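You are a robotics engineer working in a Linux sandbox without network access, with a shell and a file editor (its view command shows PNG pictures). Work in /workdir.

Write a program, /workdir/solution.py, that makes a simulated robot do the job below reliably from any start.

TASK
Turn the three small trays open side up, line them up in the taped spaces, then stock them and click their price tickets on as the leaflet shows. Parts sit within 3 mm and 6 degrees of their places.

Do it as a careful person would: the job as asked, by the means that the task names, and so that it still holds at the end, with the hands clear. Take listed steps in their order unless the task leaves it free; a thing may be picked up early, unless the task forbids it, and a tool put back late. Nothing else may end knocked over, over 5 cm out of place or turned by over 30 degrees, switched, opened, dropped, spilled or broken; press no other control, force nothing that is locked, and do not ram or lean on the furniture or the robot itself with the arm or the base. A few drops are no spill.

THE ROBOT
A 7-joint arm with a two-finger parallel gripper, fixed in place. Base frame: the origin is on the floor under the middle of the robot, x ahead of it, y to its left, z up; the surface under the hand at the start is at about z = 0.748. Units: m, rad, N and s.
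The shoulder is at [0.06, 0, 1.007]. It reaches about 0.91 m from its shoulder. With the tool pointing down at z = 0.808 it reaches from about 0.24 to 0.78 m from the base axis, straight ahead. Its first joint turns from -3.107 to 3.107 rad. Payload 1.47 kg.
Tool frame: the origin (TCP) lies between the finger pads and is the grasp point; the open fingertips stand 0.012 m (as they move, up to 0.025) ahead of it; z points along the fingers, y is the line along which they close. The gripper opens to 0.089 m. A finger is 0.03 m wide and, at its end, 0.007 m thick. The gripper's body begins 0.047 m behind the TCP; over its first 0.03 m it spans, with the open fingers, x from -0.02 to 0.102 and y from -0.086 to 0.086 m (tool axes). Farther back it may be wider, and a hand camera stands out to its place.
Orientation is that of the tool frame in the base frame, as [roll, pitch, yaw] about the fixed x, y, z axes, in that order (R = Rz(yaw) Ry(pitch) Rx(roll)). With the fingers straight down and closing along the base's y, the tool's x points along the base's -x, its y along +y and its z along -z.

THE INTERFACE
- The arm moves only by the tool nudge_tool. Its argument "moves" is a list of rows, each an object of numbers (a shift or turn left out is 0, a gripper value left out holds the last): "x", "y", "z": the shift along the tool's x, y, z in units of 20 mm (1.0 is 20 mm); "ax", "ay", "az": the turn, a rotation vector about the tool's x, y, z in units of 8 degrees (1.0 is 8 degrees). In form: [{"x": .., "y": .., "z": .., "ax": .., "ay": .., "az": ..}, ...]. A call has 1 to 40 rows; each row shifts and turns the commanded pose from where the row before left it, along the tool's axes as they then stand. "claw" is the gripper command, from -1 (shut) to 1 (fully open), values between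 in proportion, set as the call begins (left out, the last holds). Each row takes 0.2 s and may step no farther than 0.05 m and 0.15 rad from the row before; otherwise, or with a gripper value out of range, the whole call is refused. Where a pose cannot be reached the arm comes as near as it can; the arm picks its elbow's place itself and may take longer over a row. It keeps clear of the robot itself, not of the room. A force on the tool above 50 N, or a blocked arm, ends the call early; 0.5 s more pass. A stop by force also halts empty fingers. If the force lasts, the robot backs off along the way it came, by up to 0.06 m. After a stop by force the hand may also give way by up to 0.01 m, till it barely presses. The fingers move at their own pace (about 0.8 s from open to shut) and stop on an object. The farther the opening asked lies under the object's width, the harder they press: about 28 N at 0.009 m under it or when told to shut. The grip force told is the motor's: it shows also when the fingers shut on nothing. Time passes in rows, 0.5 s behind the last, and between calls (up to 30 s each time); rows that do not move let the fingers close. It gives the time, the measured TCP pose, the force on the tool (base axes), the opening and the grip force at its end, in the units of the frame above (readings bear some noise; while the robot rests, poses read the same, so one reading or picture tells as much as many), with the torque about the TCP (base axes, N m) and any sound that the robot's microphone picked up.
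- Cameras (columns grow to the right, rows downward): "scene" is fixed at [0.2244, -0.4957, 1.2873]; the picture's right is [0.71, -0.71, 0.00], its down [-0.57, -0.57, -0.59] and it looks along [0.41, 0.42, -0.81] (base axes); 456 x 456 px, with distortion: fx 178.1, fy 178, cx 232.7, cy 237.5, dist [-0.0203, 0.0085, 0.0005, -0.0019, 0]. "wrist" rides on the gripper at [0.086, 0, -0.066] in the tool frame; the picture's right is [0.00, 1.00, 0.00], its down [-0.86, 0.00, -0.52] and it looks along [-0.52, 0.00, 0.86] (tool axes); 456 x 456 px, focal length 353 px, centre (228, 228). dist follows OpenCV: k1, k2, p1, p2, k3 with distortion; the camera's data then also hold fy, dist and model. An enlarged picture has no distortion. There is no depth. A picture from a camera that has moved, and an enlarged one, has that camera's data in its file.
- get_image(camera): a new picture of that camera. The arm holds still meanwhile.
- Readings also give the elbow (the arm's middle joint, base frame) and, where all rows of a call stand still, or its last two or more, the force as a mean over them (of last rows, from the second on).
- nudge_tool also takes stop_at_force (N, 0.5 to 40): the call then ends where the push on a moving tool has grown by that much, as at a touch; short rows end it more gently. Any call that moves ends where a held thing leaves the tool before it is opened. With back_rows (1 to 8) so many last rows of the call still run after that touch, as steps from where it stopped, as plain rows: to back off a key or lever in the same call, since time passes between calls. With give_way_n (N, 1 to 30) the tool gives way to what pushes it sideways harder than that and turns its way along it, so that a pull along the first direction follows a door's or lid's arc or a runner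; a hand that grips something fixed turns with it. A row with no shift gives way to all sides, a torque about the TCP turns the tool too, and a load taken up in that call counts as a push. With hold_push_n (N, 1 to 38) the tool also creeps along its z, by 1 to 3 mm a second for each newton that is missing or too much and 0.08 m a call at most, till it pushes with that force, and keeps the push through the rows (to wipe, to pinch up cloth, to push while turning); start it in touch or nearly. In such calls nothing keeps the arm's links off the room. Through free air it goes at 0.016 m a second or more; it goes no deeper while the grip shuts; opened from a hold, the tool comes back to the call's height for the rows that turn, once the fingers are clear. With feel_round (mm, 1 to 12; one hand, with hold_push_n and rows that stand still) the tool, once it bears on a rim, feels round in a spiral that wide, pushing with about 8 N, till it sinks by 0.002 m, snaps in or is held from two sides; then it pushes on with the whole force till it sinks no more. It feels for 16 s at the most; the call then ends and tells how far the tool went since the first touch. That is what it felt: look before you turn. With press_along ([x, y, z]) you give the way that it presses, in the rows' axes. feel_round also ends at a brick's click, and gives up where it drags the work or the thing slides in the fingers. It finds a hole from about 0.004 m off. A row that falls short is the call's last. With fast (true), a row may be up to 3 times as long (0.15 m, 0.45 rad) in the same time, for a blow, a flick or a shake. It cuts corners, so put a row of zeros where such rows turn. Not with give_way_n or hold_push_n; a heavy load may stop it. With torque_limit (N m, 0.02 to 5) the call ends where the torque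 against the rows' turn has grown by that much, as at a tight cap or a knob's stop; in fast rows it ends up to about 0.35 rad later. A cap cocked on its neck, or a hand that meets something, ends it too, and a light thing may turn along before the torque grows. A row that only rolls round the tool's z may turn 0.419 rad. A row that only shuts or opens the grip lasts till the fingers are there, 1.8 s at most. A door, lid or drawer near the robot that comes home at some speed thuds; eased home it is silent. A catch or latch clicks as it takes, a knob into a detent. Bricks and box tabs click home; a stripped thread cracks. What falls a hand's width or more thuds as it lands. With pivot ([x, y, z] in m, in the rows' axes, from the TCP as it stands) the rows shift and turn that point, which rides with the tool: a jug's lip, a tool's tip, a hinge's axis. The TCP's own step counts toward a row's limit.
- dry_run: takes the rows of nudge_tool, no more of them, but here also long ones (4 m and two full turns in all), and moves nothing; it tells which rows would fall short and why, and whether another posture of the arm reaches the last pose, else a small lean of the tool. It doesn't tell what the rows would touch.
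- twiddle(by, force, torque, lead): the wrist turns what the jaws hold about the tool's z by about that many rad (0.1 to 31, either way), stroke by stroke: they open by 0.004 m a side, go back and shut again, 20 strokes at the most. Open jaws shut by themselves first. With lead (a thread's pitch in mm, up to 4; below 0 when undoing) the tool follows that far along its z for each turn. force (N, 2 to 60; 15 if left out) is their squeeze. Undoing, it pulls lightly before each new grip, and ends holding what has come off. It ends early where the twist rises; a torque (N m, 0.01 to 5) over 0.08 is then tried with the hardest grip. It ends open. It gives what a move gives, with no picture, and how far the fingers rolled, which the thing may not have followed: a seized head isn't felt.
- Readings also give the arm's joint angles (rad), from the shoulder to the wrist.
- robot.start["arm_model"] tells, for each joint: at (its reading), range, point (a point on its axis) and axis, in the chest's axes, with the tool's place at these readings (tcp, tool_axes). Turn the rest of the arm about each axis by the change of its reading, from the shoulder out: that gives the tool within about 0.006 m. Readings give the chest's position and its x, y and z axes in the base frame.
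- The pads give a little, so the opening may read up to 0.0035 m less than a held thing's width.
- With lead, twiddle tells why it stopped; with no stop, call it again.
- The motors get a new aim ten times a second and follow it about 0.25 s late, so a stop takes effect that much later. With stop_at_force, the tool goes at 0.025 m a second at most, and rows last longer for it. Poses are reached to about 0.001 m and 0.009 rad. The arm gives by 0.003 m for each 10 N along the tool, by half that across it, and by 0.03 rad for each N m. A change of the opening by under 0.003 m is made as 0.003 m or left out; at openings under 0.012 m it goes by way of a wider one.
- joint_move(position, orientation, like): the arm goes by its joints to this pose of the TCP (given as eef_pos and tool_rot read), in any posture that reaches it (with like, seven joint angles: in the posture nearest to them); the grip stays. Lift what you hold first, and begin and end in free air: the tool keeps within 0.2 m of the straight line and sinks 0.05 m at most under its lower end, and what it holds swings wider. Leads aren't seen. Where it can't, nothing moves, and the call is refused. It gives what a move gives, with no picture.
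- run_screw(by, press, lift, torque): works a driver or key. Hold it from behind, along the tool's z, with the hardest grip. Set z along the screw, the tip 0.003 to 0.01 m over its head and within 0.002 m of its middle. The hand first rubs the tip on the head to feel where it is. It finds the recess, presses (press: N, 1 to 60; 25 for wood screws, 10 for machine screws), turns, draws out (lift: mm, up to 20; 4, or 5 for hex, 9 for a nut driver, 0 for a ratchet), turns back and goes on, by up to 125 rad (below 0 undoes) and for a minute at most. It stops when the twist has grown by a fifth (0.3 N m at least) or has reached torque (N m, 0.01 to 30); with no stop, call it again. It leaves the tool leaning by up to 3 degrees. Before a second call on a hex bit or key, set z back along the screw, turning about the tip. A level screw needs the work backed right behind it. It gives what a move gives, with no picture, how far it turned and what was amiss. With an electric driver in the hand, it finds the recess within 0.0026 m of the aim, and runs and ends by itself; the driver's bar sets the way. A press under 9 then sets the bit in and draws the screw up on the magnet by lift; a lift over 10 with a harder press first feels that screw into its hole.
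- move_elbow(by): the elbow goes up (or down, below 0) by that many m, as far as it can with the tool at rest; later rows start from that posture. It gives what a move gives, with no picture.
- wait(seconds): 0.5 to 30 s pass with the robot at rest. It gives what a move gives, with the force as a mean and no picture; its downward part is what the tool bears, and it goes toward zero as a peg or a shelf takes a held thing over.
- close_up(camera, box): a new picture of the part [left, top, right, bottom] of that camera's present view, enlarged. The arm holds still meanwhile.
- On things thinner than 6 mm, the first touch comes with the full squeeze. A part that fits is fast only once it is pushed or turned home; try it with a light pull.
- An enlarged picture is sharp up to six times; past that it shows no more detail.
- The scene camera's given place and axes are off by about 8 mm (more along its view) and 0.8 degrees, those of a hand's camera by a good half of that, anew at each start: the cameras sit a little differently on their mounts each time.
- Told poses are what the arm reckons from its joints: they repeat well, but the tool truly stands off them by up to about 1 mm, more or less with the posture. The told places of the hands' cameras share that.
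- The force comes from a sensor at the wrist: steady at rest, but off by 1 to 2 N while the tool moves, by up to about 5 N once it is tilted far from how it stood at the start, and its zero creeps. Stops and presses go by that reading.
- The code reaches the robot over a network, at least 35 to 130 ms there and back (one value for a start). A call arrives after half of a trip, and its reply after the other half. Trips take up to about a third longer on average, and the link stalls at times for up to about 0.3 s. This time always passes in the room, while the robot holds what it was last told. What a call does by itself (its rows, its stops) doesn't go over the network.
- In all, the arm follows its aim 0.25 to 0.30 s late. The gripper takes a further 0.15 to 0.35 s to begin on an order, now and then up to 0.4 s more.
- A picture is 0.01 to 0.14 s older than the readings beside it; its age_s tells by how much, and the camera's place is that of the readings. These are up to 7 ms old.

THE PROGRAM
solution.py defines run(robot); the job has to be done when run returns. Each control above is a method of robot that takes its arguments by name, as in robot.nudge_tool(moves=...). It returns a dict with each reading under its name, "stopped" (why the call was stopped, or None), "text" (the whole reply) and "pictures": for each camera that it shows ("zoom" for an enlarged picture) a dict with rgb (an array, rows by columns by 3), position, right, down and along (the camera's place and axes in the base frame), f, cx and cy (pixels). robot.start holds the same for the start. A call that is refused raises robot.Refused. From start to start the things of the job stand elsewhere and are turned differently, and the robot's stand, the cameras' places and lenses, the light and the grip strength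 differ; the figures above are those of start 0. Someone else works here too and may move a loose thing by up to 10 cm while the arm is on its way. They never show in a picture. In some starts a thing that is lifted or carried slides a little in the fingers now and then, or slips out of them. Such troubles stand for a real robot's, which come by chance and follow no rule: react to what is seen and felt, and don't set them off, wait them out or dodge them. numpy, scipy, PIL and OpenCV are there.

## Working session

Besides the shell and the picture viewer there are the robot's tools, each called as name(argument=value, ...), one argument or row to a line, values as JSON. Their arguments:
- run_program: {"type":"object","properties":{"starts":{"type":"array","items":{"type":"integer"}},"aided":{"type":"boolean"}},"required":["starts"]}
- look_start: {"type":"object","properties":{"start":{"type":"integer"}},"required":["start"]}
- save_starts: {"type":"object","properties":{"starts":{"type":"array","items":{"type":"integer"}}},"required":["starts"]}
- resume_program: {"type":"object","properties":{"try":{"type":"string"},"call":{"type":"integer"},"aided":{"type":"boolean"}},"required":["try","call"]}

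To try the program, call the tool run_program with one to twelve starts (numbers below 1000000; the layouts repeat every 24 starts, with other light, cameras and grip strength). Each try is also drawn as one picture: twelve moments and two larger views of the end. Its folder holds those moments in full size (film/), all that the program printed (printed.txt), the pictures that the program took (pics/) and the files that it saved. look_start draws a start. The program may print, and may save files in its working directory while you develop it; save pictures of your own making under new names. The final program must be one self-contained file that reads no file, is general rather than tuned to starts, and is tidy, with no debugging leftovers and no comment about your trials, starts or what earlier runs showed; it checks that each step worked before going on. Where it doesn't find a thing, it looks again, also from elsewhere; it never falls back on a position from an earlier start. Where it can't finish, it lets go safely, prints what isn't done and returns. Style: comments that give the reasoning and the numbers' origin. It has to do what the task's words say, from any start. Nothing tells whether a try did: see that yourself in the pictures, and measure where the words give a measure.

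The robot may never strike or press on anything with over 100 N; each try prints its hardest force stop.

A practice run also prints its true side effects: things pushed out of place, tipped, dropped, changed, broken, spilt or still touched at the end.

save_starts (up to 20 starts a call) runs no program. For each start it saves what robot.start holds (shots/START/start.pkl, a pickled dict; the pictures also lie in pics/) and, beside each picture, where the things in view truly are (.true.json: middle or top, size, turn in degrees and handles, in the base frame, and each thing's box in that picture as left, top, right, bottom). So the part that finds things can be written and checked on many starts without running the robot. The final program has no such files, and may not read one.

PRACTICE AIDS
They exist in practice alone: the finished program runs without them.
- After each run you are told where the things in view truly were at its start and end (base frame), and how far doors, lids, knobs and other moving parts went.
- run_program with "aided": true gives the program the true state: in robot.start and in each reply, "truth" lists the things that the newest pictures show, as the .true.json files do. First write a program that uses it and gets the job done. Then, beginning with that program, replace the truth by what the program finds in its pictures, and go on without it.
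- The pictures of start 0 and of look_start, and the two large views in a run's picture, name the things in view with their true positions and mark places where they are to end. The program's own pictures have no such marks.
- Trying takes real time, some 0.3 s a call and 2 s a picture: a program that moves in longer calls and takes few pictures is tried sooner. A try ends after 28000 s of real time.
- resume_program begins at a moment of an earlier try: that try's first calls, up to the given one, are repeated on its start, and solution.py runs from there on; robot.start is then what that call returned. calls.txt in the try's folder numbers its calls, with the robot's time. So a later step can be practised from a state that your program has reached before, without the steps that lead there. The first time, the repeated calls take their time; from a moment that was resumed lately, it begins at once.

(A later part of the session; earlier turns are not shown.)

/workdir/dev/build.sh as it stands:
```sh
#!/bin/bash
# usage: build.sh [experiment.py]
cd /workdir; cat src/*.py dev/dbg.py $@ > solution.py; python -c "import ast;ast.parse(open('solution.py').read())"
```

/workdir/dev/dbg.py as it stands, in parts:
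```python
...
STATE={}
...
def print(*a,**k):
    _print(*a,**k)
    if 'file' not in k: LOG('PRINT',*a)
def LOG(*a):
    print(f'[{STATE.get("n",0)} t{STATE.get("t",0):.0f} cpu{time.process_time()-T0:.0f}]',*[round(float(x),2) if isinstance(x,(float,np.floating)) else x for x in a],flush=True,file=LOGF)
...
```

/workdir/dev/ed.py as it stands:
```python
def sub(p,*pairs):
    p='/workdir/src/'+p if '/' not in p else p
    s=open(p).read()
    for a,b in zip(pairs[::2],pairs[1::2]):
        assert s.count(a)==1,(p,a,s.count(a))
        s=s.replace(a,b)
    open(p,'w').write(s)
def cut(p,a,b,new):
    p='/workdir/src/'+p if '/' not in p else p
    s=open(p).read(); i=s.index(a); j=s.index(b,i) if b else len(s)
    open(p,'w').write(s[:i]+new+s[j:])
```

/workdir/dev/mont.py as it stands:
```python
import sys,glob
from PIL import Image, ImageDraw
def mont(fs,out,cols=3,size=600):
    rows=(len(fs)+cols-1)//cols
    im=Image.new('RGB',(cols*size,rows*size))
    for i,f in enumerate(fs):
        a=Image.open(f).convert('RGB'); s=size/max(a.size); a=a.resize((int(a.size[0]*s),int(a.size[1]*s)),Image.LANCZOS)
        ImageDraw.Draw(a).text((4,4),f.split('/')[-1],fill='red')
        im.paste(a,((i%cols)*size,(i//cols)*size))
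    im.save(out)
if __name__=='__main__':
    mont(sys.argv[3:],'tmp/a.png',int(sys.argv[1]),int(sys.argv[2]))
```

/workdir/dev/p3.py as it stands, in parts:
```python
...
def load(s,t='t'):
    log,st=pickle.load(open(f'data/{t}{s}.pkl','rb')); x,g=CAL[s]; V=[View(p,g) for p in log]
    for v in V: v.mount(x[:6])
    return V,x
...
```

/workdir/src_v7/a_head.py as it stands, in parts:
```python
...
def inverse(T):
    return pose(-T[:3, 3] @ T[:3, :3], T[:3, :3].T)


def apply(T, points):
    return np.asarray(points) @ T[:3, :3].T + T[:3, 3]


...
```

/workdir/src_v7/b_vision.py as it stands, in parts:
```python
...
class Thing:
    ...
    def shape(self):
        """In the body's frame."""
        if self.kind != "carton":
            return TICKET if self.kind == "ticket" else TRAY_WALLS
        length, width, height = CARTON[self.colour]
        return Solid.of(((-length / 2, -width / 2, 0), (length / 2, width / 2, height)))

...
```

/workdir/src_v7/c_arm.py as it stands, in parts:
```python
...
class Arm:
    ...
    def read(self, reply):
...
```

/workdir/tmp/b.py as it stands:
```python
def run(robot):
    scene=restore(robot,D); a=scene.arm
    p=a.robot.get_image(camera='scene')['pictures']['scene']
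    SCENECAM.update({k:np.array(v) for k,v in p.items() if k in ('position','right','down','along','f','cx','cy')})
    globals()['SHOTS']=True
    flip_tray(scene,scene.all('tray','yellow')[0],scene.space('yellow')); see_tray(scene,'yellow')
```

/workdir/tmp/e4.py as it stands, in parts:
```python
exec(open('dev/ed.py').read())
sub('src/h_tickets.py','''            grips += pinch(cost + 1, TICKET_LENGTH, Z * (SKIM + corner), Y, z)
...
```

resume_program(
  try="057_start42",
  call=99,
  aided=true,
)

```text
start 42: the program crashed; ended at 167 s after 15 calls; force stops 0; side effects: row tray is still touched; picture: runs/060_start42/film.png
truly, at the start (base frame, m): 
truly, at the end (base frame, m): small basket tray middle [0.47, 0.194, 0.786], turned -88.0 degrees; small basket tray middle [0.464, -0.058, 0.835], turned -89.0 degrees; small basket tray middle [0.469, -0.304, 0.786], turned -88.0 degrees; dish bar pack middle [0.701, 0.043, 0.76], turned -8.0 degrees; dish bar pack middle [0.709, -0.029, 0.76], turned -1.0 degrees; scrub pad pack middle [0.686, -0.111, 0.767], turned -10.0 degrees; scrub pad pack middle [0.69, -0.19, 0.767], turned -7.0 degrees; scrub pad pack middle [0.698, -0.253, 0.767], turned 0.0 degrees; laundry bar pack middle [0.74, 0.285, 0.763], turned -11.0 degrees; laundry bar pack middle [0.712, 0.206, 0.763], turned 6.0 degrees; price ticket middle [0.674, -0.313, 0.747], turned -175.0 degrees; price ticket middle [0.654, -0.42, 0.747], turned 83.0 degrees; price ticket middle [0.82, -0.406, 0.747], turned -83.0 degrees; leaflet middle [0.874, -0.082, 0.873], turned -91.0 degrees
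Traceback (most recent call last):
  File "solution.py", line 2637, in run
    flip_tray(scene,scene.all('tray','yellow')[0],scene.space('yellow')); see_tray(scene,'yellow')
    ~~~~~~~~~^^^^^^^^^^^^^^^^^^^^^^^^^^^^^^^^^^^^^^^^^^^^^^^^^^^^^^^^^^^
  File "solution.py", line 1968, in flip_tray
    DBG(scene, 'drawn')
    ~~~^^^^^^^^^^^^^^^^
  File "solution.py", line 2622, in DBG
    L=[np.array(key(x,'middle')) for x in r.get('truth') or [] if 'tray' in str(x)]
                ~~~^^^^^^^^^^^^
  File "solution.py", line 2621, in <lambda>
    key=lambda x,w: next(v for kk,v in x.items() if w in kk)
                    ~~~~^^^^^^^^^^^^^^^^^^^^^^^^^^^^^^^^^^^^
StopIteration
```

```bash
cd /workdir; d=$(ls -d runs/06* | tail -1); cat $d/log.txt $d/trace.txt; python dev/mont.py 3 400 $d/d0*.jpg
```

```text
[8 t160 cpu0] levered tool [447.1 -55.7 920.3] err [ 0.3 -0.3 -0.1] F [ 0.3 -0.3 -0.2] gap 88.9
[9 t160 cpu0] BACK 50.0
[13 t166 cpu0] drawn tool [498.5 -55.4 905.7] err [-2.  -0.1  2.1] F [-2.1 -0.7  9.3] gap 31.9
2 t145.0 joint [482.7 -67.  957.3] F[0.  0.1 0. ] gap 88.9 0.0 q[-0.3 -0.1 -0.   2.1  0.4  1.2 -0.6] 0 
3 t147.0 joint [505.2 -57.  918.7] F[0.2 0.  0.3] gap 88.9 0.1 q[-0.2  0.2 -0.   1.9  0.2  1.4  0.4] 0 
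4 t149.1 joint [525.8 -52.9 876.4] F[-0.1  0.   0.2] gap 88.9 0.0 q[-0.   0.5 -0.1  1.6 -0.   1.6  1.4] 0 
5 t150.7 nudge [530.2 -52.6 812.3] F[ 0.  -0.3  0. ] gap 88.9 0.0 q[-0.   0.8 -0.1  1.4 -0.   1.7  1.5] 4 
6 t152.3 nudge [530.8 -52.4 799.9] F[ 0.  -0.1 -0.1] gap 88.9 0.1 q[-0.   0.8 -0.1  1.4 -0.   1.6  1.5] 5 
7 t153.7 nudge [519.3 -53.2 800. ] F[ 0.3  0.  -0.1] gap 88.9 0.0 q[-0.   0.8 -0.1  1.5 -0.   1.6  1.5] 4 
8 t159.9 nudge [447.1 -55.7 920.3] F[ 0.3 -0.3 -0.2] gap 88.9 0.0 q[-0.   0.7 -0.1  1.4 -0.1  2.1  1.4] 28 
10 t161.6 nudge [450.7 -55.5 912.7] F[ 0.1 -0.5  0.1] gap 62.0 0.5 q[-0.   0.7 -0.1  1.4 -0.1  2.1  1.4] 2 
11 t162.6 nudge [450.7 -55.5 903. ] F[ 0.3 -0.3  0.1] gap 36.1 0.1 q[-0.   0.7 -0.1  1.4 -0.1  2.1  1.4] 2 
12 t163.8 nudge [449.5 -55.7 905. ] F[-2.1 -0.4  6.9] gap 32.3 26.8 q[-0.   0.7 -0.1  1.4 -0.1  2.1  1.4] 1 
13 t166.2 nudge [498.5 -55.4 905.7] F[-2.1 -0.7  9.3] gap 31.9 26.7 q[-0.   1.  -0.1  0.9 -0.1  2.3  1.4] 9 
```

View /workdir/tmp/a.png

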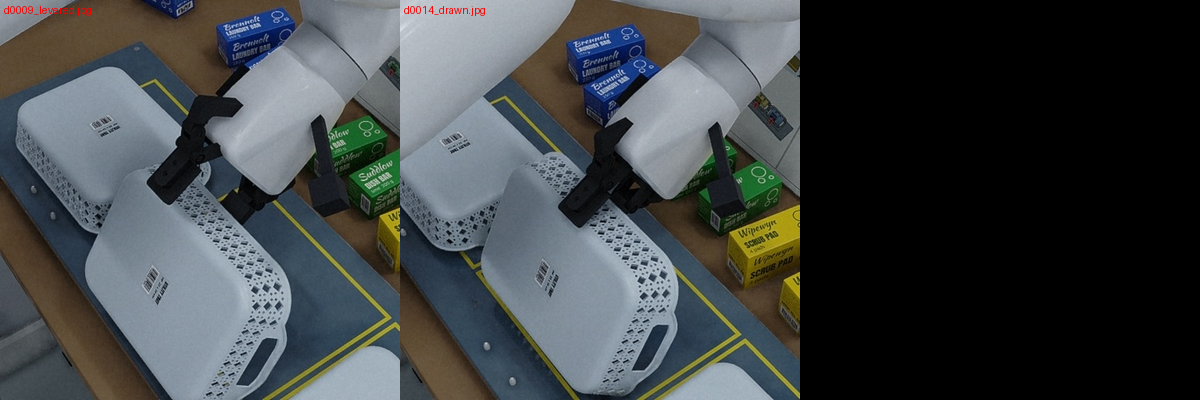

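```bash
cd /workdir; f=$(ls shots/0/pics/*scene*.true.json | head -1); head -c 900 $f; ls runs/060_start42/pics
```

```text
121_wrist.json
121_wrist.png
122_scene.json
122_scene.png
132_zoom.json
132_zoom.png
137_zoom.json
137_zoom.png
138_scene.json
138_scene.pngls: cannot access 'shots/0/pics/*scene*.true.json': No such file or directory
```

```bash
cd /workdir; f=$(find shots/0 -name "*scene*.true.json" | head -1); python -c "
import json,sys
j=json.load(open('$f')); print(type(j)); 
for x in (j if isinstance(j,list) else j.get('things',j))[:22]: print(x)"
```

```text
Traceback (most recent call last):
  File "<string>", line 3, in <module>
    j=json.load(open('')); print(type(j));
                ~~~~^^^^
FileNotFoundError: [Errno 2] No such file or directory: ''
```

```bash
cd /workdir; find . -name "*.true.json" | head -3; f=$(find . -name "*.true.json" | head -1); python -c "
import json,sys
j=json.load(open('$f')); print(type(j)); 
for x in (j if isinstance(j,list) else j.get('things',j))[:22]: print(x)"
```

```text
Traceback (most recent call last):
  File "<string>", line 3, in <module>
    j=json.load(open('')); print(type(j));
                ~~~~^^^^
FileNotFoundError: [Errno 2] No such file or directory: ''
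```

```bash
cd /workdir; ls shots/0 shots/0/* | head -20; grep -h "TRUTH" runs/*/log.txt | head -3; grep -n "truth" dev/*.py | cut -c1-220 | head
```

```text
shots/0/start.pkl

shots/0:
pics
start.pkl

shots/0/pics:
000_scene.json
000_scene.png
000_wrist.json
000_wrist.png
    x=min(L,key=lambda x:np.linalg.norm(np.array(key(x,'middle'))-m.goal.body[:3,3])); LOG('TRUTH',x)
    x=min(L,key=lambda x:np.linalg.norm(np.array(key(x,'middle'))-m.goal.body[:3,3])); LOG('TRUTH',x)
    x=min(L,key=lambda x:np.linalg.norm(np.array(key(x,'middle'))-m.goal.body[:3,3])); LOG('TRUTH',x)
dev/x26.py:4:    r=robot.get_image(camera='wrist'); print([t for t in r['truth'] if 'ticket' in str(t)][:2])
dev/x27.py:9:        p['rgb']=cv2.imencode('.png',p['rgb'])[1]; p['tool']=scene.arm.tool; p['tag']=(tilt,az); p['truth']=r.get('truth'); out.append(p)
dev/x27.py:28:        L=[x for p in V for x in p['truth'] or [] if 'ticket' in str(x)]
dev/x29.py:8:        L=[np.array(key(x,'middle')) for x in r.get('truth') or [] if 'tray' in str(x)]
```

```bash
cd /workdir; python - <<'E'
exec(open('dev/ed.py').read())
cut('dev/x29.py',"        key=lambda","        if L:","""        if 'shown' not in STATE: STATE['shown']=1; LOG([x for x in r.get('truth') or [] if 'tray' in str(x)])
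        L=[np.array(v,float) for x in r.get('truth') or [] if 'tray' in str(x) for k,v in x.items() if np.shape(v)==(3,) and 'size' not in k]
""")
E
cat dev/x29.py; dev/build.sh tmp/D.py dev/x29.py tmp/b.py
```

```text
# flips only, with the tray's true place in the grip
_DBG=DBG
def DBG(scene,tag,half=60):
    _DBG(scene,tag,half)
    if tag in TAGS:
        a=scene.arm; r=a.robot.get_image(camera='scene')
        if 'shown' not in STATE: STATE['shown']=1; LOG([x for x in r.get('truth') or [] if 'tray' in str(x)])
        L=[np.array(v,float) for x in r.get('truth') or [] if 'tray' in str(x) for k,v in x.items() if np.shape(v)==(3,) and 'size' not in k]
        if L:
            m=min(L,key=lambda m:abs(m[1]-a.tool[1,3])); u=apply(inverse(a.tool),m)*1e3
            LOG('GRIP',tag,'along',u[2],'across',abs(u[1]),'side',u[0],'plate',apply(inverse(scene.plate),m)*1e3)
TAGS=('drawn','above')
def run(robot):
    scene=Scene(Arm(Spy(robot))); left=steps(scene)
    while not left[0][0].startswith('line'):
        globals()['TRIES']=3
        if not attempt(scene,*left.pop(0)): return
```

resume_program(
  try="057_start42",
  call=99,
  aided=true,
)

```text
start 42: the program ran to its end; ended at 182 s after 30 calls; force stops 0; side effects: none; picture: runs/061_start42/film.png
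truly, at the start (base frame, m): 
truly, at the end (base frame, m): small basket tray middle [0.47, 0.194, 0.786], turned -88.0 degrees; small basket tray middle [0.499, -0.055, 0.786], turned -90.0 degrees; small basket tray middle [0.469, -0.304, 0.786], turned -88.0 degrees; dish bar pack middle [0.685, 0.116, 0.76], turned -7.0 degrees; dish bar pack middle [0.701, 0.043, 0.76], turned -8.0 degrees; dish bar pack middle [0.709, -0.029, 0.76], turned -1.0 degrees; scrub pad pack middle [0.686, -0.111, 0.767], turned -10.0 degrees; scrub pad pack middle [0.69, -0.19, 0.767], turned -7.0 degrees; scrub pad pack middle [0.698, -0.253, 0.767], turned 0.0 degrees; laundry bar pack middle [0.74, 0.285, 0.763], turned -11.0 degrees; laundry bar pack middle [0.712, 0.206, 0.763], turned 6.0 degrees; price ticket middle [0.674, -0.313, 0.747], turned -175.0 degrees; price ticket middle [0.654, -0.42, 0.747], turned 83.0 degrees; price ticket middle [0.82, -0.406, 0.747], turned -83.0 degrees; leaflet middle [0.874, -0.082, 0.873], turned -91.0 degrees
```

```bash
cd /workdir; d=$(ls -d runs/06* | tail -1); cat $d/log.txt; tail -12 $d/trace.txt; python dev/mont.py 3 400 $d/d0*.jpg
```

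```text
[8 t160 cpu0] levered tool [446.6 -55.8 919.7] err [-0.2 -0.4 -0.7] F [ 0.3 -0.4 -0.1] gap 88.9
[9 t160 cpu0] BACK 50.0
[13 t166 cpu0] drawn tool [498.4 -55.2 905.9] err [-2.1  0.1  2.3] F [-2.1  0.8  8.4] gap 31.9
[15 t166 cpu0] [{'name': 'small basket tray', 'centre': [0.47, 0.194, 0.786], 'size': [0.231, 0.163, 0.06], 'yaw': -88.0, 'tilt': 180, 'foot_top_z': [0.756, 0.816]}, {'name': 'small basket tray', 'centre': [0.463, -0.056, 0.835], 'size': [0.231, 0.163, 0.06], 'yaw': -89.0, 'tilt': 118, 'foot_top_z': [0.749, 0.921]}, {'name': 'small basket tray', 'centre': [0.469, -0.304, 0.786], 'size': [0.231, 0.163, 0.06], 'yaw': -88.0, 'tilt': 180, 'foot_top_z': [0.756, 0.816]}]
[15 t166 cpu0] GRIP drawn along 64.94 across 45.43 side -0.61 plate [-36.3  -1.   79.4]
[16 t168 cpu0] drawn tool [500.7 -55.3 922.5] err [ 0.2 -0.  -1.1] F [ 0.2 -0.2 -1. ] gap 2.9
[18 t168 cpu0] GRIP drawn along 16.89 across 71.69 side -0.42 plate [22.7  1.  96.4]
[19 t169 cpu0] lifted tool [500.7 -55.3 922.4] err [ 0.2 -0.  -1.2] F [ 0.3 -0.3 -0.6] gap 2.9
[21 t173 cpu0] above tool [425.4 -55.3 818.7] err [ 0.4 -0.3 -0.2] F [ 0.  -0.1 -0.8] gap 2.9
[23 t173 cpu0] GRIP above along 16.73 across 71.99 side -0.35 plate [-0.3  0.  56.4]
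[24 t175 cpu0] down tool [425.  -55.2 800.2] err [ 0.  -0.2 -0.7] F [ 0.3 -0.2  0.5] gap 2.9
[30 t182 cpu1] seen yellow up [-0.3 -0.2  0. ] -0.02 0.96 1 0.0
10 t161.3 nudge [450.6 -55.8 912.2] F[ 0.1 -0.5  0.2] gap 62.0 0.2 q[-0.   0.7 -0.1  1.4 -0.1  2.1  1.4] 2 
11 t162.3 nudge [450.8 -55.7 903.1] F[ 0.3 -0.4  0.2] gap 36.1 0.1 q[-0.   0.7 -0.1  1.4 -0.1  2.1  1.4] 2 
12 t163.5 nudge [448.7 -55.8 905.8] F[-2.3 -0.2  7.1] gap 31.9 26.8 q[-0.   0.7 -0.1  1.4 -0.1  2.1  1.4] 1 
13 t165.9 nudge [498.4 -55.2 905.9] F[-2.1  0.8  8.4] gap 31.9 26.5 q[-0.   1.  -0.1  0.9 -0.1  2.3  1.4] 9 
16 t167.6 nudge [500.7 -55.3 922.5] F[ 0.2 -0.2 -1. ] gap 2.9 25.2 q[-0.   0.9 -0.1  0.9 -0.1  2.3  1.4] 4 
19 t168.6 nudge [500.7 -55.3 922.4] F[ 0.3 -0.3 -0.6] gap 2.9 25.4 q[-0.   0.9 -0.1  0.9 -0.1  2.3  1.4] 1 
21 t172.6 nudge [425.4 -55.3 818.7] F[ 0.  -0.1 -0.8] gap 2.9 24.9 q[-0.  -0.1 -0.1  2.7  0.   0.4  1.4] 16 
24 t175.4 nudge [425.  -55.2 800.2] F[ 0.3 -0.2  0.5] gap 2.9 25.0 q[-0.  -0.1 -0.1  2.7  0.   0.3  1.4] 10 
26 t176.7 nudge [424.9 -55.  800.2] F[0.  0.  0.1] gap 16.1 0.1 q[-0.  -0.1 -0.1  2.7  0.   0.3  1.4] 1 
27 t178.3 nudge [414.9 -55.  869.3] F[-0.1  0.1 -0.1] gap 16.1 0.1 q[-0.  -0.3 -0.1  2.7 -0.   0.6  1.4] 5 
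28 t180.2 nudge [414.8 -55.4 869.2] F[0.  0.1 0.2] gap 88.4 0.1 q[-0.1 -0.3 -0.1  2.7 -0.   0.6  1.4] 1 
29 t181.7 joint [496.1 -17.9 984.1] F[-0.1 -0.2 -0.1] gap 88.4 0.1 q[ 0.1 -0.2  0.1  2.3 -0.6  1.1  1.7] 0 
```

View /workdir/tmp/a.png

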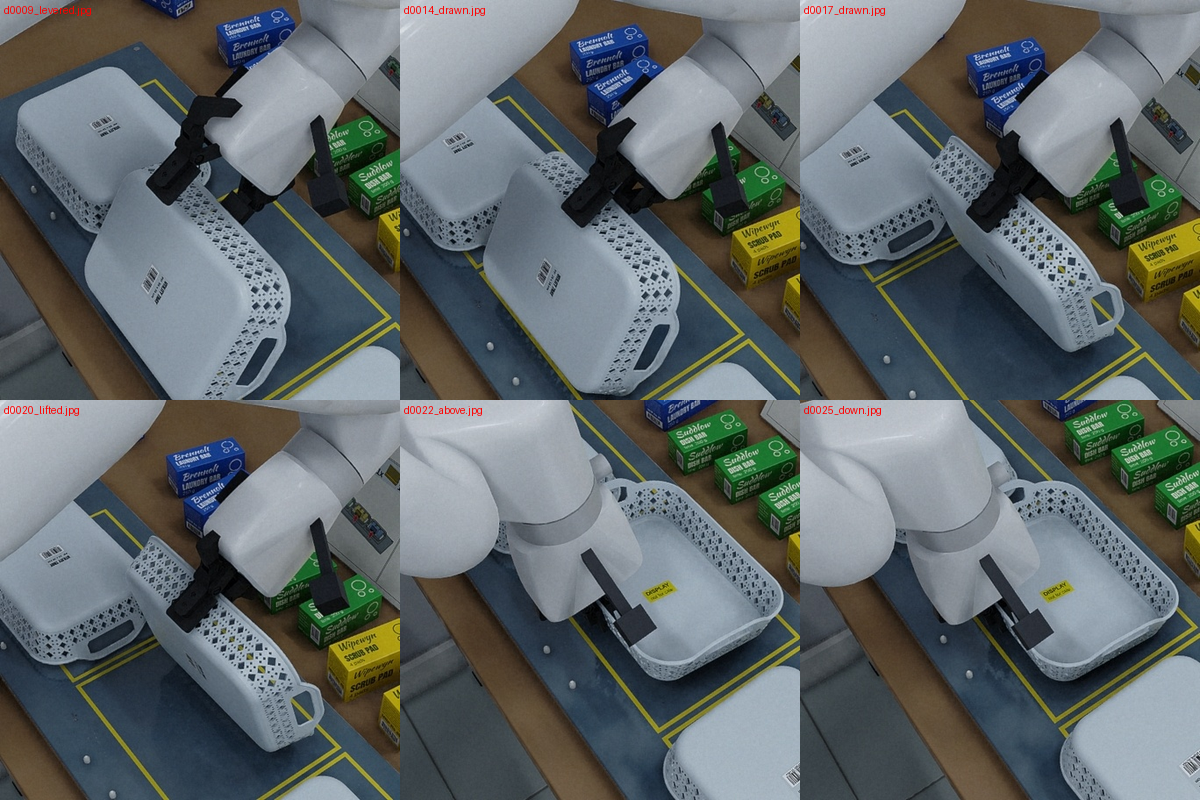

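```bash
cd /workdir; python - <<'E'
exec(open('dev/ed.py').read())
cut('dev/x29.py',"        if 'shown'","TAGS=(","""        L=[x for x in r.get('truth') or [] if 'tray' in x['name']]
        if L:
            x=min(L,key=lambda x:abs(x['centre'][1]-a.tool[1,3])); m=np.array(x['centre']); u=apply(inverse(a.tool),m)*1e3
            LOG('GRIP',tag,'along',u[2],'across',abs(u[1]),'side',u[0],'tilt',x.get('tilt'),'foot',x['foot_top_z'][0],'plate',apply(inverse(scene.plate),m)*1e3)
""")
sub('dev/x29.py',"TAGS=('drawn','above')","TAGS=('lifted','above')")
E
dev/build.sh dev/x29.py
```

```text
(no output)
```

run_program(
  starts=[96,99,100,101,103,104,107,109,112,113,114,115],
  aided=true,
)

```text
start 96: the program ran to its end; ended at 237 s after 145 calls; force stops 0; side effects: none; picture: runs/062_start96/film.png
truly, at the start (base frame, m): 
truly, at the end (base frame, m): small basket tray middle [0.398, 0.134, 0.786], turned -90.0 degrees; small basket tray middle [0.4, -0.106, 0.786], turned -90.0 degrees; small basket tray middle [0.399, -0.344, 0.786], turned -90.0 degrees; dish bar pack middle [0.615, 0.092, 0.76], turned -3.0 degrees; scrub pad pack middle [0.605, -0.15, 0.767], turned 4.0 degrees; scrub pad pack middle [0.6, -0.224, 0.767], turned 5.0 degrees; scrub pad pack middle [0.699, -0.475, 0.767], turned -5.0 degrees; price ticket middle [0.587, -0.591, 0.747], turned 171.0 degrees; price ticket middle [0.544, -0.409, 0.747], turned 94.0 degrees; price ticket middle [0.668, -0.372, 0.747], turned 29.0 degrees

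start 99: the program ran to its end; ended at 229 s after 145 calls; force stops 0; side effects: none; picture: runs/062_start99/film.png
truly, at the start (base frame, m): 
truly, at the end (base frame, m): small basket tray middle [0.448, -0.054, 0.786], turned -90.0 degrees; small basket tray middle [0.45, -0.293, 0.786], turned -90.0 degrees; dish bar pack middle [0.66, 0.12, 0.76], turned 1.0 degrees; dish bar pack middle [0.654, 0.045, 0.76], turned 6.0 degrees; dish bar pack middle [0.646, -0.022, 0.76], turned 0.0 degrees; scrub pad pack middle [0.633, -0.096, 0.767], turned 1.0 degrees; scrub pad pack middle [0.636, -0.18, 0.767], turned -9.0 degrees; scrub pad pack middle [0.653, -0.252, 0.767], turned 3.0 degrees; laundry bar pack middle [0.717, 0.314, 0.763], turned 50.0 degrees; laundry bar pack middle [0.609, 0.425, 0.763], turned -4.0 degrees; laundry bar pack middle [0.7, 0.201, 0.763], turned 179.0 degrees; price ticket middle [0.806, -0.338, 0.747], turned -169.0 degrees; price ticket middle [0.742, -0.465, 0.747], turned 103.0 degrees; price ticket middle [0.658, -0.356, 0.747], turned 140.0 degrees

start 100: the program ran to its end; ended at 331 s after 208 calls; force stops 0; side effects: none; picture: runs/062_start100/film.png
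truly, at the start (base frame, m): 
truly, at the end (base frame, m): small basket tray middle [0.402, 0.335, 0.786], turned -90.0 degrees; small basket tray middle [0.399, 0.096, 0.786], turned -90.0 degrees; small basket tray middle [0.398, -0.144, 0.786], turned -90.0 degrees; dish bar pack middle [0.609, 0.327, 0.76], turned 25.0 degrees; dish bar pack middle [0.596, 0.207, 0.76], turned -5.0 degrees; dish bar pack middle [0.613, 0.109, 0.76], turned 0.0 degrees; scrub pad pack middle [0.606, 0.034, 0.767], turned 6.0 degrees; scrub pad pack middle [0.6, -0.044, 0.767], turned 2.0 degrees; scrub pad pack middle [0.579, -0.18, 0.767], turned -87.0 degrees; laundry bar pack middle [0.601, 0.549, 0.763], turned 158.0 degrees; laundry bar pack middle [0.689, 0.437, 0.763], turned -99.0 degrees; laundry bar pack middle [0.591, 0.436, 0.763], turned 76.0 degrees; price ticket middle [0.654, -0.3, 0.747], turned 148.0 degrees; price ticket middle [0.679, -0.196, 0.747], turned 39.0 degrees; price ticket middle [0.476, -0.427, 0.747], turned -15.0 degrees; leaflet middle [0.789, 0.105, 0.873], turned -88.0 degrees

start 101: the program ran to its end; ended at 265 s after 170 calls; force stops 0; side effects: none; picture: runs/062_start101/film.png
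truly, at the start (base frame, m): 
truly, at the end (base frame, m): small basket tray middle [0.399, 0.083, 0.786], turned -90.0 degrees; small basket tray middle [0.401, -0.153, 0.786], turned -90.0 degrees; small basket tray middle [0.399, -0.392, 0.786], turned -90.0 degrees; dish bar pack middle [0.615, 0.031, 0.76], turned 13.0 degrees; dish bar pack middle [0.594, -0.051, 0.76], turned 2.0 degrees; dish bar pack middle [0.628, -0.125, 0.76], turned -7.0 degrees; scrub pad pack middle [0.593, -0.203, 0.767], turned -4.0 degrees; scrub pad pack middle [0.604, -0.279, 0.767], turned -8.0 degrees; scrub pad pack middle [0.621, -0.352, 0.767], turned -2.0 degrees; laundry bar pack middle [0.599, 0.327, 0.763], turned -157.0 degrees; laundry bar pack middle [0.693, 0.239, 0.763], turned 97.0 degrees; laundry bar pack middle [0.591, 0.164, 0.763], turned 92.0 degrees; price ticket middle [0.565, -0.433, 0.747], turned 73.0 degrees; price ticket middle [0.639, -0.617, 0.747], turned 8.0 degrees; price ticket middle [0.667, -0.488, 0.747], turned 51.0 degrees

start 103: the program ran to its end; ended at 232 s after 147 calls; force stops 0; side effects: none; picture: runs/062_start103/film.png
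truly, at the start (base frame, m): 
truly, at the end (base frame, m): small basket tray middle [0.449, -0.104, 0.786], turned -90.0 degrees; small basket tray middle [0.449, -0.345, 0.786], turned -90.0 degrees; dish bar pack middle [0.634, 0.07, 0.76], turned -4.0 degrees; dish bar pack middle [0.645, 0.002, 0.76], turned -2.0 degrees; dish bar pack middle [0.638, -0.079, 0.76], turned 9.0 degrees; scrub pad pack middle [0.66, -0.157, 0.767], turned -4.0 degrees; scrub pad pack middle [0.658, -0.237, 0.767], turned 0.0 degrees; scrub pad pack middle [0.663, -0.323, 0.767], turned -15.0 degrees; laundry bar pack middle [0.669, 0.367, 0.763], turned -84.0 degrees; laundry bar pack middle [0.654, 0.263, 0.763], turned 177.0 degrees; laundry bar pack middle [0.647, 0.152, 0.763], turned -17.0 degrees; price ticket middle [0.635, -0.578, 0.747], turned 71.0 degrees; price ticket middle [0.644, -0.404, 0.747], turned 174.0 degrees; price ticket middle [0.713, -0.475, 0.747], turned -168.0 degrees

start 104: the program ran to its end; ended at 258 s after 154 calls; force stops 0; side effects: none; picture: runs/062_start104/film.png
truly, at the start (base frame, m): 
truly, at the end (base frame, m): small basket tray middle [0.4, 0.332, 0.786], turned -90.0 degrees; small basket tray middle [0.399, 0.093, 0.786], turned -90.0 degrees; small basket tray middle [0.4, -0.143, 0.786], turned -90.0 degrees; dish bar pack middle [0.601, 0.264, 0.76], turned -3.0 degrees; dish bar pack middle [0.585, 0.198, 0.76], turned -1.0 degrees; dish bar pack middle [0.591, 0.111, 0.76], turned -1.0 degrees; scrub pad pack middle [0.601, 0.03, 0.767], turned -2.0 degrees; scrub pad pack middle [0.595, -0.029, 0.767], turned 1.0 degrees; scrub pad pack middle [0.607, -0.105, 0.767],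 turned 1.0 degrees; laundry bar pack middle [0.597, 0.539, 0.763], turned 58.0 degrees; laundry bar pack middle [0.586, 0.44, 0.763], turned -12.0 degrees; laundry bar pack middle [0.586, 0.355, 0.763], turned -1.0 degrees; price ticket middle [0.729, -0.147, 0.747], turned -32.0 degrees; price ticket middle [0.596, -0.394, 0.747], turned -11.0 degrees; price ticket middle [0.574, -0.203, 0.764], turned -25.0 degrees; leaflet middle [0.768, 0.132, 0.873], turned -90.0 degrees

start 107: the program ran to its end; ended at 220 s after 145 calls; force stops 0; side effects: none; picture: runs/062_start107/film.png
truly, at the start (base frame, m): 
truly, at the end (base frame, m): small basket tray middle [0.448, 0.235, 0.786], turned -90.0 degrees; small basket tray middle [0.45, -0.004, 0.786], turned -90.0 degrees; small basket tray middle [0.451, -0.244, 0.786], turned -90.0 degrees; dish bar pack middle [0.66, 0.183, 0.76], turned 0.0 degrees; dish bar pack middle [0.642, 0.088, 0.76], turned 6.0 degrees; dish bar pack middle [0.647, 0.022, 0.76], turned 0.0 degrees; scrub pad pack middle [0.642, -0.046, 0.767], turned 15.0 degrees; scrub pad pack middle [0.65, -0.123, 0.767], turned 3.0 degrees; scrub pad pack middle [0.637, -0.203, 0.767], turned 7.0 degrees; laundry bar pack middle [0.669, 0.455, 0.763], turned -173.0 degrees; laundry bar pack middle [0.724, 0.337, 0.763], turned -26.0 degrees; laundry bar pack middle [0.695, 0.252, 0.763], turned 12.0 degrees; price ticket middle [0.442, -0.5, 0.747], turned 153.0 degrees; price ticket middle [0.674, -0.519, 0.747], turned 108.0 degrees; price ticket middle [0.625, -0.375, 0.747], turned -165.0 degrees; leaflet middle [0.823, -0.009, 0.873], turned -88.0 degrees

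start 109: the program ran to its end; ended at 271 s after 166 calls; force stops 0; side effects: none; picture: runs/062_start109/film.png
truly, at the start (base frame, m): 
truly, at the end (base frame, m): small basket tray middle [0.4, 0.233, 0.786], turned -90.0 degrees; small basket tray middle [0.4, -0.004, 0.786], turned -90.0 degrees; small basket tray middle [0.4, -0.242, 0.786], turned -90.0 degrees; dish bar pack middle [0.584, 0.217, 0.76], turned -164.0 degrees; dish bar pack middle [0.6, 0.134, 0.76], turned -10.0 degrees; dish bar pack middle [0.588, 0.034, 0.76], turned 9.0 degrees; scrub pad pack middle [0.6, -0.032, 0.767], turned -4.0 degrees; scrub pad pack middle [0.591, -0.121, 0.767], turned -155.0 degrees; scrub pad pack middle [0.676, -0.453, 0.767], turned 102.0 degrees; laundry bar pack middle [0.547, 0.495, 0.763], turned -152.0 degrees; laundry bar pack middle [0.623, 0.368, 0.763], turned -129.0 degrees; price ticket middle [0.699, -0.324, 0.747], turned -84.0 degrees; price ticket middle [0.428, -0.531, 0.747], turned -158.0 degrees; price ticket middle [0.56, -0.389, 0.747], turned 153.0 degrees; leaflet middle [0.766, -0.005, 0.873], turned -89.0 degrees

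start 112: the program ran to its end; ended at 240 s after 154 calls; force stops 0; side effects: none; picture: runs/062_start112/film.png
truly, at the start (base frame, m): 
truly, at the end (base frame, m): small basket tray middle [0.401, 0.436, 0.786], turned -90.0 degrees; small basket tray middle [0.4, 0.197, 0.786], turned -90.0 degrees; small basket tray middle [0.4, -0.045, 0.786], turned -90.0 degrees; dish bar pack middle [0.617, 0.382, 0.76], turned -7.0 degrees; dish bar pack middle [0.596, 0.302, 0.76], turned 6.0 degrees; dish bar pack middle [0.628, 0.232, 0.76], turned -2.0 degrees; scrub pad pack middle [0.615, 0.121, 0.767], turned 6.0 degrees; scrub pad pack middle [0.681, -0.086, 0.767], turned -169.0 degrees; scrub pad pack middle [0.574, -0.046, 0.767], turned -115.0 degrees; laundry bar pack middle [0.581, 0.564, 0.763], turned -122.0 degrees; laundry bar pack middle [0.721, 0.57, 0.763], turned -90.0 degrees; laundry bar pack middle [0.61, 0.459, 0.763], turned 0.0 degrees; price ticket middle [0.722, -0.231, 0.747], turned 0.0 degrees; price ticket middle [0.574, -0.165, 0.747], turned -110.0 degrees; price ticket middle [0.605, -0.327, 0.747], turned 100.0 degrees; leaflet middle [0.793, 0.176, 0.873], turned -90.0 degrees

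start 113: the program ran to its end; ended at 244 s after 147 calls; force stops 0; side effects: none; picture: runs/062_start113/film.png
truly, at the start (base frame, m): 
truly, at the end (base frame, m): small basket tray middle [0.45, 0.183, 0.786], turned -90.0 degrees; small basket tray middle [0.449, -0.054, 0.786], turned -90.0 degrees; small basket tray middle [0.447, -0.293, 0.786], turned -90.0 degrees; dish bar pack middle [0.65, 0.116, 0.76], turned 179.0 degrees; dish bar pack middle [0.645, 0.052, 0.76], turned -2.0 degrees; dish bar pack middle [0.65, -0.009, 0.76], turned -2.0 degrees; scrub pad pack middle [0.652, -0.088, 0.767], turned 9.0 degrees; scrub pad pack middle [0.725, -0.373, 0.767], turned 87.0 degrees; scrub pad pack middle [0.626, -0.298, 0.767], turned 77.0 degrees; laundry bar pack middle [0.671, 0.416, 0.763], turned 11.0 degrees; laundry bar pack middle [0.684, 0.29, 0.763], turned -7.0 degrees; laundry bar pack middle [0.732, 0.184, 0.763], turned 0.0 degrees; price ticket middle [0.641, -0.168, 0.747], turned -1.0 degrees; price ticket middle [0.632, -0.412, 0.747], turned -50.0 degrees; price ticket middle [0.621, -0.549, 0.747], turned 60.0 degrees

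start 114: the program ran to its end; ended at 229 s after 147 calls; force stops 0; side effects: none; picture: runs/062_start114/film.png
truly, at the start (base frame, m): 
truly, at the end (base frame, m): small basket tray middle [0.499, 0.184, 0.786], turned -90.0 degrees; small basket tray middle [0.5, -0.054, 0.786], turned -90.0 degrees; small basket tray middle [0.501, -0.293, 0.786], turned -90.0 degrees; dish bar pack middle [0.685, 0.116, 0.76], turned -7.0 degrees; dish bar pack middle [0.701, 0.043, 0.76], turned -7.0 degrees; dish bar pack middle [0.709, -0.029, 0.76], turned -1.0 degrees; scrub pad pack middle [0.687, -0.111, 0.767], turned -10.0 degrees; scrub pad pack middle [0.69, -0.19, 0.767], turned -7.0 degrees; scrub pad pack middle [0.698, -0.253, 0.767], turned 0.0 degrees; laundry bar pack middle [0.696, 0.47, 0.763], turned -77.0 degrees; laundry bar pack middle [0.74, 0.285, 0.763], turned -11.0 degrees; laundry bar pack middle [0.712, 0.207, 0.763], turned 6.0 degrees; price ticket middle [0.674, -0.312, 0.747], turned -175.0 degrees; price ticket middle [0.654, -0.42, 0.747], turned 83.0 degrees; price ticket middle [0.82, -0.405, 0.747], turned -83.0 degrees

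start 115: the program ran to its end; ended at 238 s after 148 calls; force stops 0; side effects: none; picture: runs/062_start115/film.png
truly, at the start (base frame, m): 
truly, at the end (base frame, m): small basket tray middle [0.451, -0.105, 0.786], turned -90.0 degrees; small basket tray middle [0.449, -0.344, 0.786], turned -90.0 degrees; dish bar pack middle [0.643, 0.098, 0.76], turned 17.0 degrees; dish bar pack middle [0.665, -0.002, 0.76], turned -21.0 degrees; dish bar pack middle [0.664, -0.081, 0.76], turned 2.0 degrees; scrub pad pack middle [0.659, -0.157, 0.767], turned -19.0 degrees; scrub pad pack middle [0.668, -0.232, 0.767], turned -7.0 degrees; scrub pad pack middle [0.651, -0.333, 0.767], turned -167.0 degrees; laundry bar pack middle [0.57, 0.417, 0.763], turned 88.0 degrees; laundry bar pack middle [0.634, 0.287, 0.763], turned 70.0 degrees; laundry bar pack middle [0.746, 0.261, 0.763], turned -123.0 degrees; price ticket middle [0.702, -0.443, 0.747], turned -86.0 degrees; price ticket middle [0.629, -0.597, 0.747], turned 79.0 degrees; price ticket middle [0.694, -0.521, 0.747], turned 104.0 degrees
```

```bash
cd /workdir; for d in runs/062_*; do echo $d; grep -h "BACK\|GRIP\|STOPPED\|PRINT\|SOUND\|down tool\|seen .* up" $d/log.txt | sed 's/^\[[^]]*\] //' | awk '/BACK/{printf "\n"} {printf "%s | ", $0}' | sed 's/GRIP//g; s/plate \[[^]]*\]//g; s/tool \[[^]]*\]//; s/gap.....//' | cut -c1-330; echo; done
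```

```text
runs/062_start100

BACK 100.0 | down  err [-0.3  1.   0.7] F [-0.9 -0.5  1.4] | seen yellow up [-1.   0.2  0. ] 0.12 1.0 1 0.0 | 
BACK 75.0 | down  err [ 0.1  0.8 -0.5] F [-0.1 -0.2  0.4] | seen green up [2.5 0.4 0. ] -0.08 0.97 1 0.0 | 
BACK 100.0 |  lifted along 17.77 across 72.34 side 0.45 tilt 76 foot 0.77  |  above along 18.49 across 72.67 side 0.9 tilt 9 foot 0.77  | down  err [-0.9 -0.5  0.6] F [ 0.4 -0.4  0.3] | seen blue up [-1.5 -0.6  0. ] 0.13 1.0 1 0.0 | 

runs/062_start101

BACK 100.0 | down  err [-0.2 -1.   0.4] F [ 0.2 -0.3  0.2] | seen yellow up [-0.2  1.3  0. ] 0.06 0.92 1 0.0 | 
BACK 100.0 | down  err [-0.6  0.   0.4] F [-0.6  0.2  0. ] | seen green up [-2.4 -1.2  0. ] -0.34 0.92 1 0.0 | 
BACK 50.0 |  lifted along 16.31 across 72.1 side 1.05 tilt 76 foot 0.77  |  above along 16.0 across 72.18 side 1.22 tilt 8 foot 0.77  | down  err [-0.1  0.2 -0.2] F [-0.1 -0.3  0.5] | seen blue up [-1.   0.9  0. ] -0.18 0.86 1 0.0 | 

runs/062_start103

BACK 75.0 |  lifted along 15.91 across 72.21 side -0.81 tilt 76 foot 0.77  |  above along 17.14 across 72.42 side -0.12 tilt 8 foot 0.77  | down  err [-0.2  0.  -0.6] F [ 0.8 -0.3  0. ] | seen yellow up [-1.   1.1  0. ] 0.33 0.95 1 0.0 | 
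BACK 75.0 |  lifted along 17.17 across 71.34 side 0.66 tilt 77 foot 0.77  |  above along 17.49 across 72.36 side 0.72 tilt 9 foot 0.77  | down  err [-0.8  1.5 -0.1] F [ 0.9 -0.1  0.4] | seen green up [-1.3  0.8  0. ] 0.21 0.95 1 0.0 | 
BACK 25.0 |  lifted along 16.58 across 71.99 side 2.4 tilt 77 foot 0.77  |  above along 17.12 across 73.31 side 1.93 tilt 9 foot 0.77  | down  err [-1.2 -0.7 -0.3] F [ 0.3 -0.5  0.8] | seen blue up [-1.4 -2.2  0. ] 0.28 0.96 1 0.0 | 

runs/062_start104

BACK 100.0 | down  err [-0.6 -0.3  1.4] F [0.5 0.  1. ] | seen yellow up [-0.9 -1.3  0. ] 0.29 1.0 1 0.0 | 
BACK 75.0 |  lifted along 17.16 across 73.04 side 1.69 tilt 77 foot 0.77  |  above along 17.14 across 71.71 side 1.81 tilt 9 foot 0.77  | down  err [0.  0.8 0.2] F [0.  0.2 0.3] | seen green up [ 0.2 -0.5  0. ] -0.08 1.0 1 0.0 | 
BACK 100.0 |  lifted along 16.66 across 72.41 side 0.75 tilt 76 foot 0.77  |  above along 17.11 across 71.41 side 1.46 tilt 8 foot 0.77  | down  err [-0.  -0.3  0.6] F [-0.1  0.1  0. ] | seen blue up [-0.3  0.1  0. ] 0.3 1.0 1 0.0 | 

runs/062_start107

BACK 75.0 | down  err [-0.  -0.   0.4] F [ 0.6 -0.2  0.6] | seen yellow up [0.2 0.5 0. ] 0.13 0.95 1 0.0 | 
BACK 50.0 | down  err [-0.8  1.  -0.6] F [0.5 0.2 0. ] | seen green up [-1.4  1.7  0. ] 0.06 0.98 1 0.0 | 
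BACK 50.0 |  lifted along 17.3 across 72.24 side 1.33 tilt 76 foot 0.77  |  above along 17.0 across 71.74 side 1.36 tilt 9 foot 0.77  | down  err [-0.6 -0.  -0.4] F [ 0.3  0.  -0.1] | seen blue up [ 0.2 -1.1  0. ] 0.1 1.0 1 0.0 | 

runs/062_start109

BACK 100.0 | down  err [-0.6 -0.3  0.7] F [ 0.1  0.2 -0.8] | seen yellow up [-0.5  1.8  0. ] 0.15 1.0 1 0.0 | 
BACK 75.0 | down  err [-0.1  0.7  0.2] F [0.  0.4 0.4] | seen green up [-0.5  0.5  0. ] 0.14 1.0 1 0.0 | 
BACK 75.0 |  lifted along 21.41 across 71.62 side 0.57 tilt 76 foot 0.76  |  above along 21.13 across 72.06 side 0.03 tilt 9 foot 0.76  | down  err [0. 0. 0.] F [ 0.1  0.2 -0.4] | seen blue up [0.  1.4 0. ] 0.21 1.0 1 0.0 | 

runs/062_start112

BACK 100.0 |  lifted along 17.74 across 72.24 side -2.4 tilt 77 foot 0.77  |  above along 16.67 across 71.88 side -2.15 tilt 9 foot 0.77  | down  err [-0.8  1.1  0.7] F [ 0.1  0.  -0.3] | seen yellow up [0.1 2.1 0. ] 0.11 0.98 1 0.0 | 
BACK 25.0 |  lifted along 16.95 across 72.07 side -2.57 tilt 77 foot 0.77  |  above along 16.87 across 71.75 side -3.68 tilt 9 foot 0.77  | down  err [-0.5  0.3  0.4] F [-0.6  0.   0.2] | seen green up [1.2 2.6 0. ] 0.09 0.95 1 0.0 | 
BACK 100.0 |  lifted along 16.45 across 72.1 side -0.0 tilt 76 foot 0.77  |  above along 16.67 across 72.67 side 0.86 tilt 8 foot 0.77  | down  err [-0.5 -1.3  0.2] F [ 0.3 -0.5 -0.1] | seen blue up [ 0.1 -2.6  0. ] -0.02 1.0 1 0.0 | 

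runs/062_start113

BACK 75.0 |  lifted along 17.79 across 72.37 side -0.96 tilt 77 foot 0.77  |  above along 16.68 across 71.59 side -0.73 tilt 9 foot 0.77  | down  err [ 0.1 -0.4 -0.3] F [-0.2 -0.5  0.4] | seen yellow up [-1.4  0.9  0. ] 0.09 1.0 1 0.0 | 
BACK 75.0 |  lifted along 16.35 across 71.89 side 0.64 tilt 76 foot 0.77  |  above along 16.75 across 71.77 side 0.73 tilt 9 foot 0.77  | down  err [0.2 0.1 0.1] F [-0.1 -0.2  0.1] | seen green up [0.  0.3 0. ] -0.06 1.0 1 0.0 | 
BACK 50.0 |  lifted along 18.44 across 71.5 side 2.0 tilt 76 foot 0.76  |  above along 18.52 across 73.15 side 2.47 tilt 9 foot 0.77  | down  err [-0.9 -1.1  0.8] F [-0.2 -0.5  2. ] | seen blue up [-2.6 -1.   0. ] -0.0 1.0 1 0.0 | 

runs/062_start114

BACK 50.0 |  lifted along 18.2 across 71.63 side -0.55 tilt 76 foot 0.77  |  above along 18.3 across 73.08 side -0.12 tilt 9 foot 0.77  | down  err [ 0.1 -0.9  0.1] F [ 0.7 -0.6  0.9] | seen yellow up [-0.6  1.4  0. ] 0.17 1.0 1 0.0 | 
BACK 25.0 |  lifted along 17.45 across 71.93 side 0.43 tilt 76 foot 0.77  |  above along 17.96 across 72.63 side -0.77 tilt 9 foot 0.77  | down  err [-0.5  0.5  0.2] F [-0.1  0.2  0.9] | seen green up [-1.5  0.5  0. ] 0.02 1.0 1 0.0 | 
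BACK 0.0 |  lifted along 17.05 across 72.13 side 1.74 tilt 76 foot 0.77  |  above along 16.71 across 72.18 side 0.53 tilt 9 foot 0.77  | down  err [-0.3 -0.2  0. ] F [ 0.2 -0.1 -0.4] | seen blue up [-0.1 -0.2  0. ] -0.22 1.0 1 0.0 | 

runs/062_start115

BACK 75.0 |  lifted along 18.14 across 71.78 side 0.83 tilt 76 foot 0.77  |  above along 18.39 across 71.68 side 1.1 tilt 9 foot 0.77  | down  err [ 0.3 -0.1  0.1] F [ 0.5 -0.4 -0.1] | seen yellow up [0.8 0.2 0. ] 0.17 1.0 1 0.0 | 
BACK 75.0 |  lifted along 18.22 across 71.23 side 1.97 tilt 76 foot 0.77  |  above along 18.55 across 71.84 side 1.75 tilt 9 foot 0.77  | down  err [-0.4 -0.4 -0.1] F [0.1 0.6 0.9] | seen green up [-1.8 -1.3  0. ] 0.01 0.96 1 0.0 | 
BACK 25.0 |  lifted along 16.57 across 71.72 side 0.8 tilt 76 foot 0.77  |  above along 17.84 across 72.0 side 1.02 tilt 8 foot 0.77  | down  err [-1.1 -0.6 -0.3] F [-0.3  0.1 -0.2] | seen blue up [-1.1 -1.2  0. ] 0.14 1.0 1 0.0 | 

runs/062_start96

BACK 100.0 | down  err [-0.4 -0.3  0.3] F [ 0.3 -0.2  0.3] | seen yellow up [-0.5 -1.4  0. ] 0.12 1.0 1 0.0 | 
BACK 100.0 | down  err [-0.6  0.7  0.6] F [-0.3  0.  -0.3] | seen green up [-2.1 -0.1  0. ] 0.06 1.0 1 0.0 | 
BACK 75.0 |  lifted along 16.68 across 71.82 side 0.92 tilt 76 foot 0.77  |  above along 16.88 across 71.95 side 1.56 tilt 8 foot 0.77  | down  err [-0.7 -0.3 -0.2] F [ 0.  -0.3 -0.1] | seen blue up [-0.5 -1.5  0. ] 0.12 1.0 1 0.0 | 

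runs/062_start99

BACK 75.0 |  lifted along 15.82 across 72.26 side -0.16 tilt 76 foot 0.77  |  above along 16.97 across 72.65 side -0.37 tilt 8 foot 0.77  | down  err [-0.8 -0.1 -0.4] F [0.4 0.  0.1] | seen yellow up [-1.9  1.2  0. ] 0.1 0.9 1 0.0 | 
BACK 75.0 |  lifted along 16.7 across 71.73 side 1.04 tilt 77 foot 0.77  |  above along 16.52 across 71.99 side 0.54 tilt 8 foot 0.77  | down  err [ 0.1  0.6 -0.2] F [ 0.7  0.  -0.3] | seen green up [-0.3 -0.1  0. ] -0.0 0.98 1 0.0 | 
BACK 50.0 |  lifted along 16.44 across 71.81 side -0.26 tilt 77 foot 0.77  |  above along 16.51 across 72.01 side 0.72 tilt 9 foot 0.77  | down  err [-0.7 -0.9 -0.4] F [ 0.7 -0.2 -0.2] | seen blue up [-0.1 -0.   0. ] 0.15 0.98 1 0.0 | 
```

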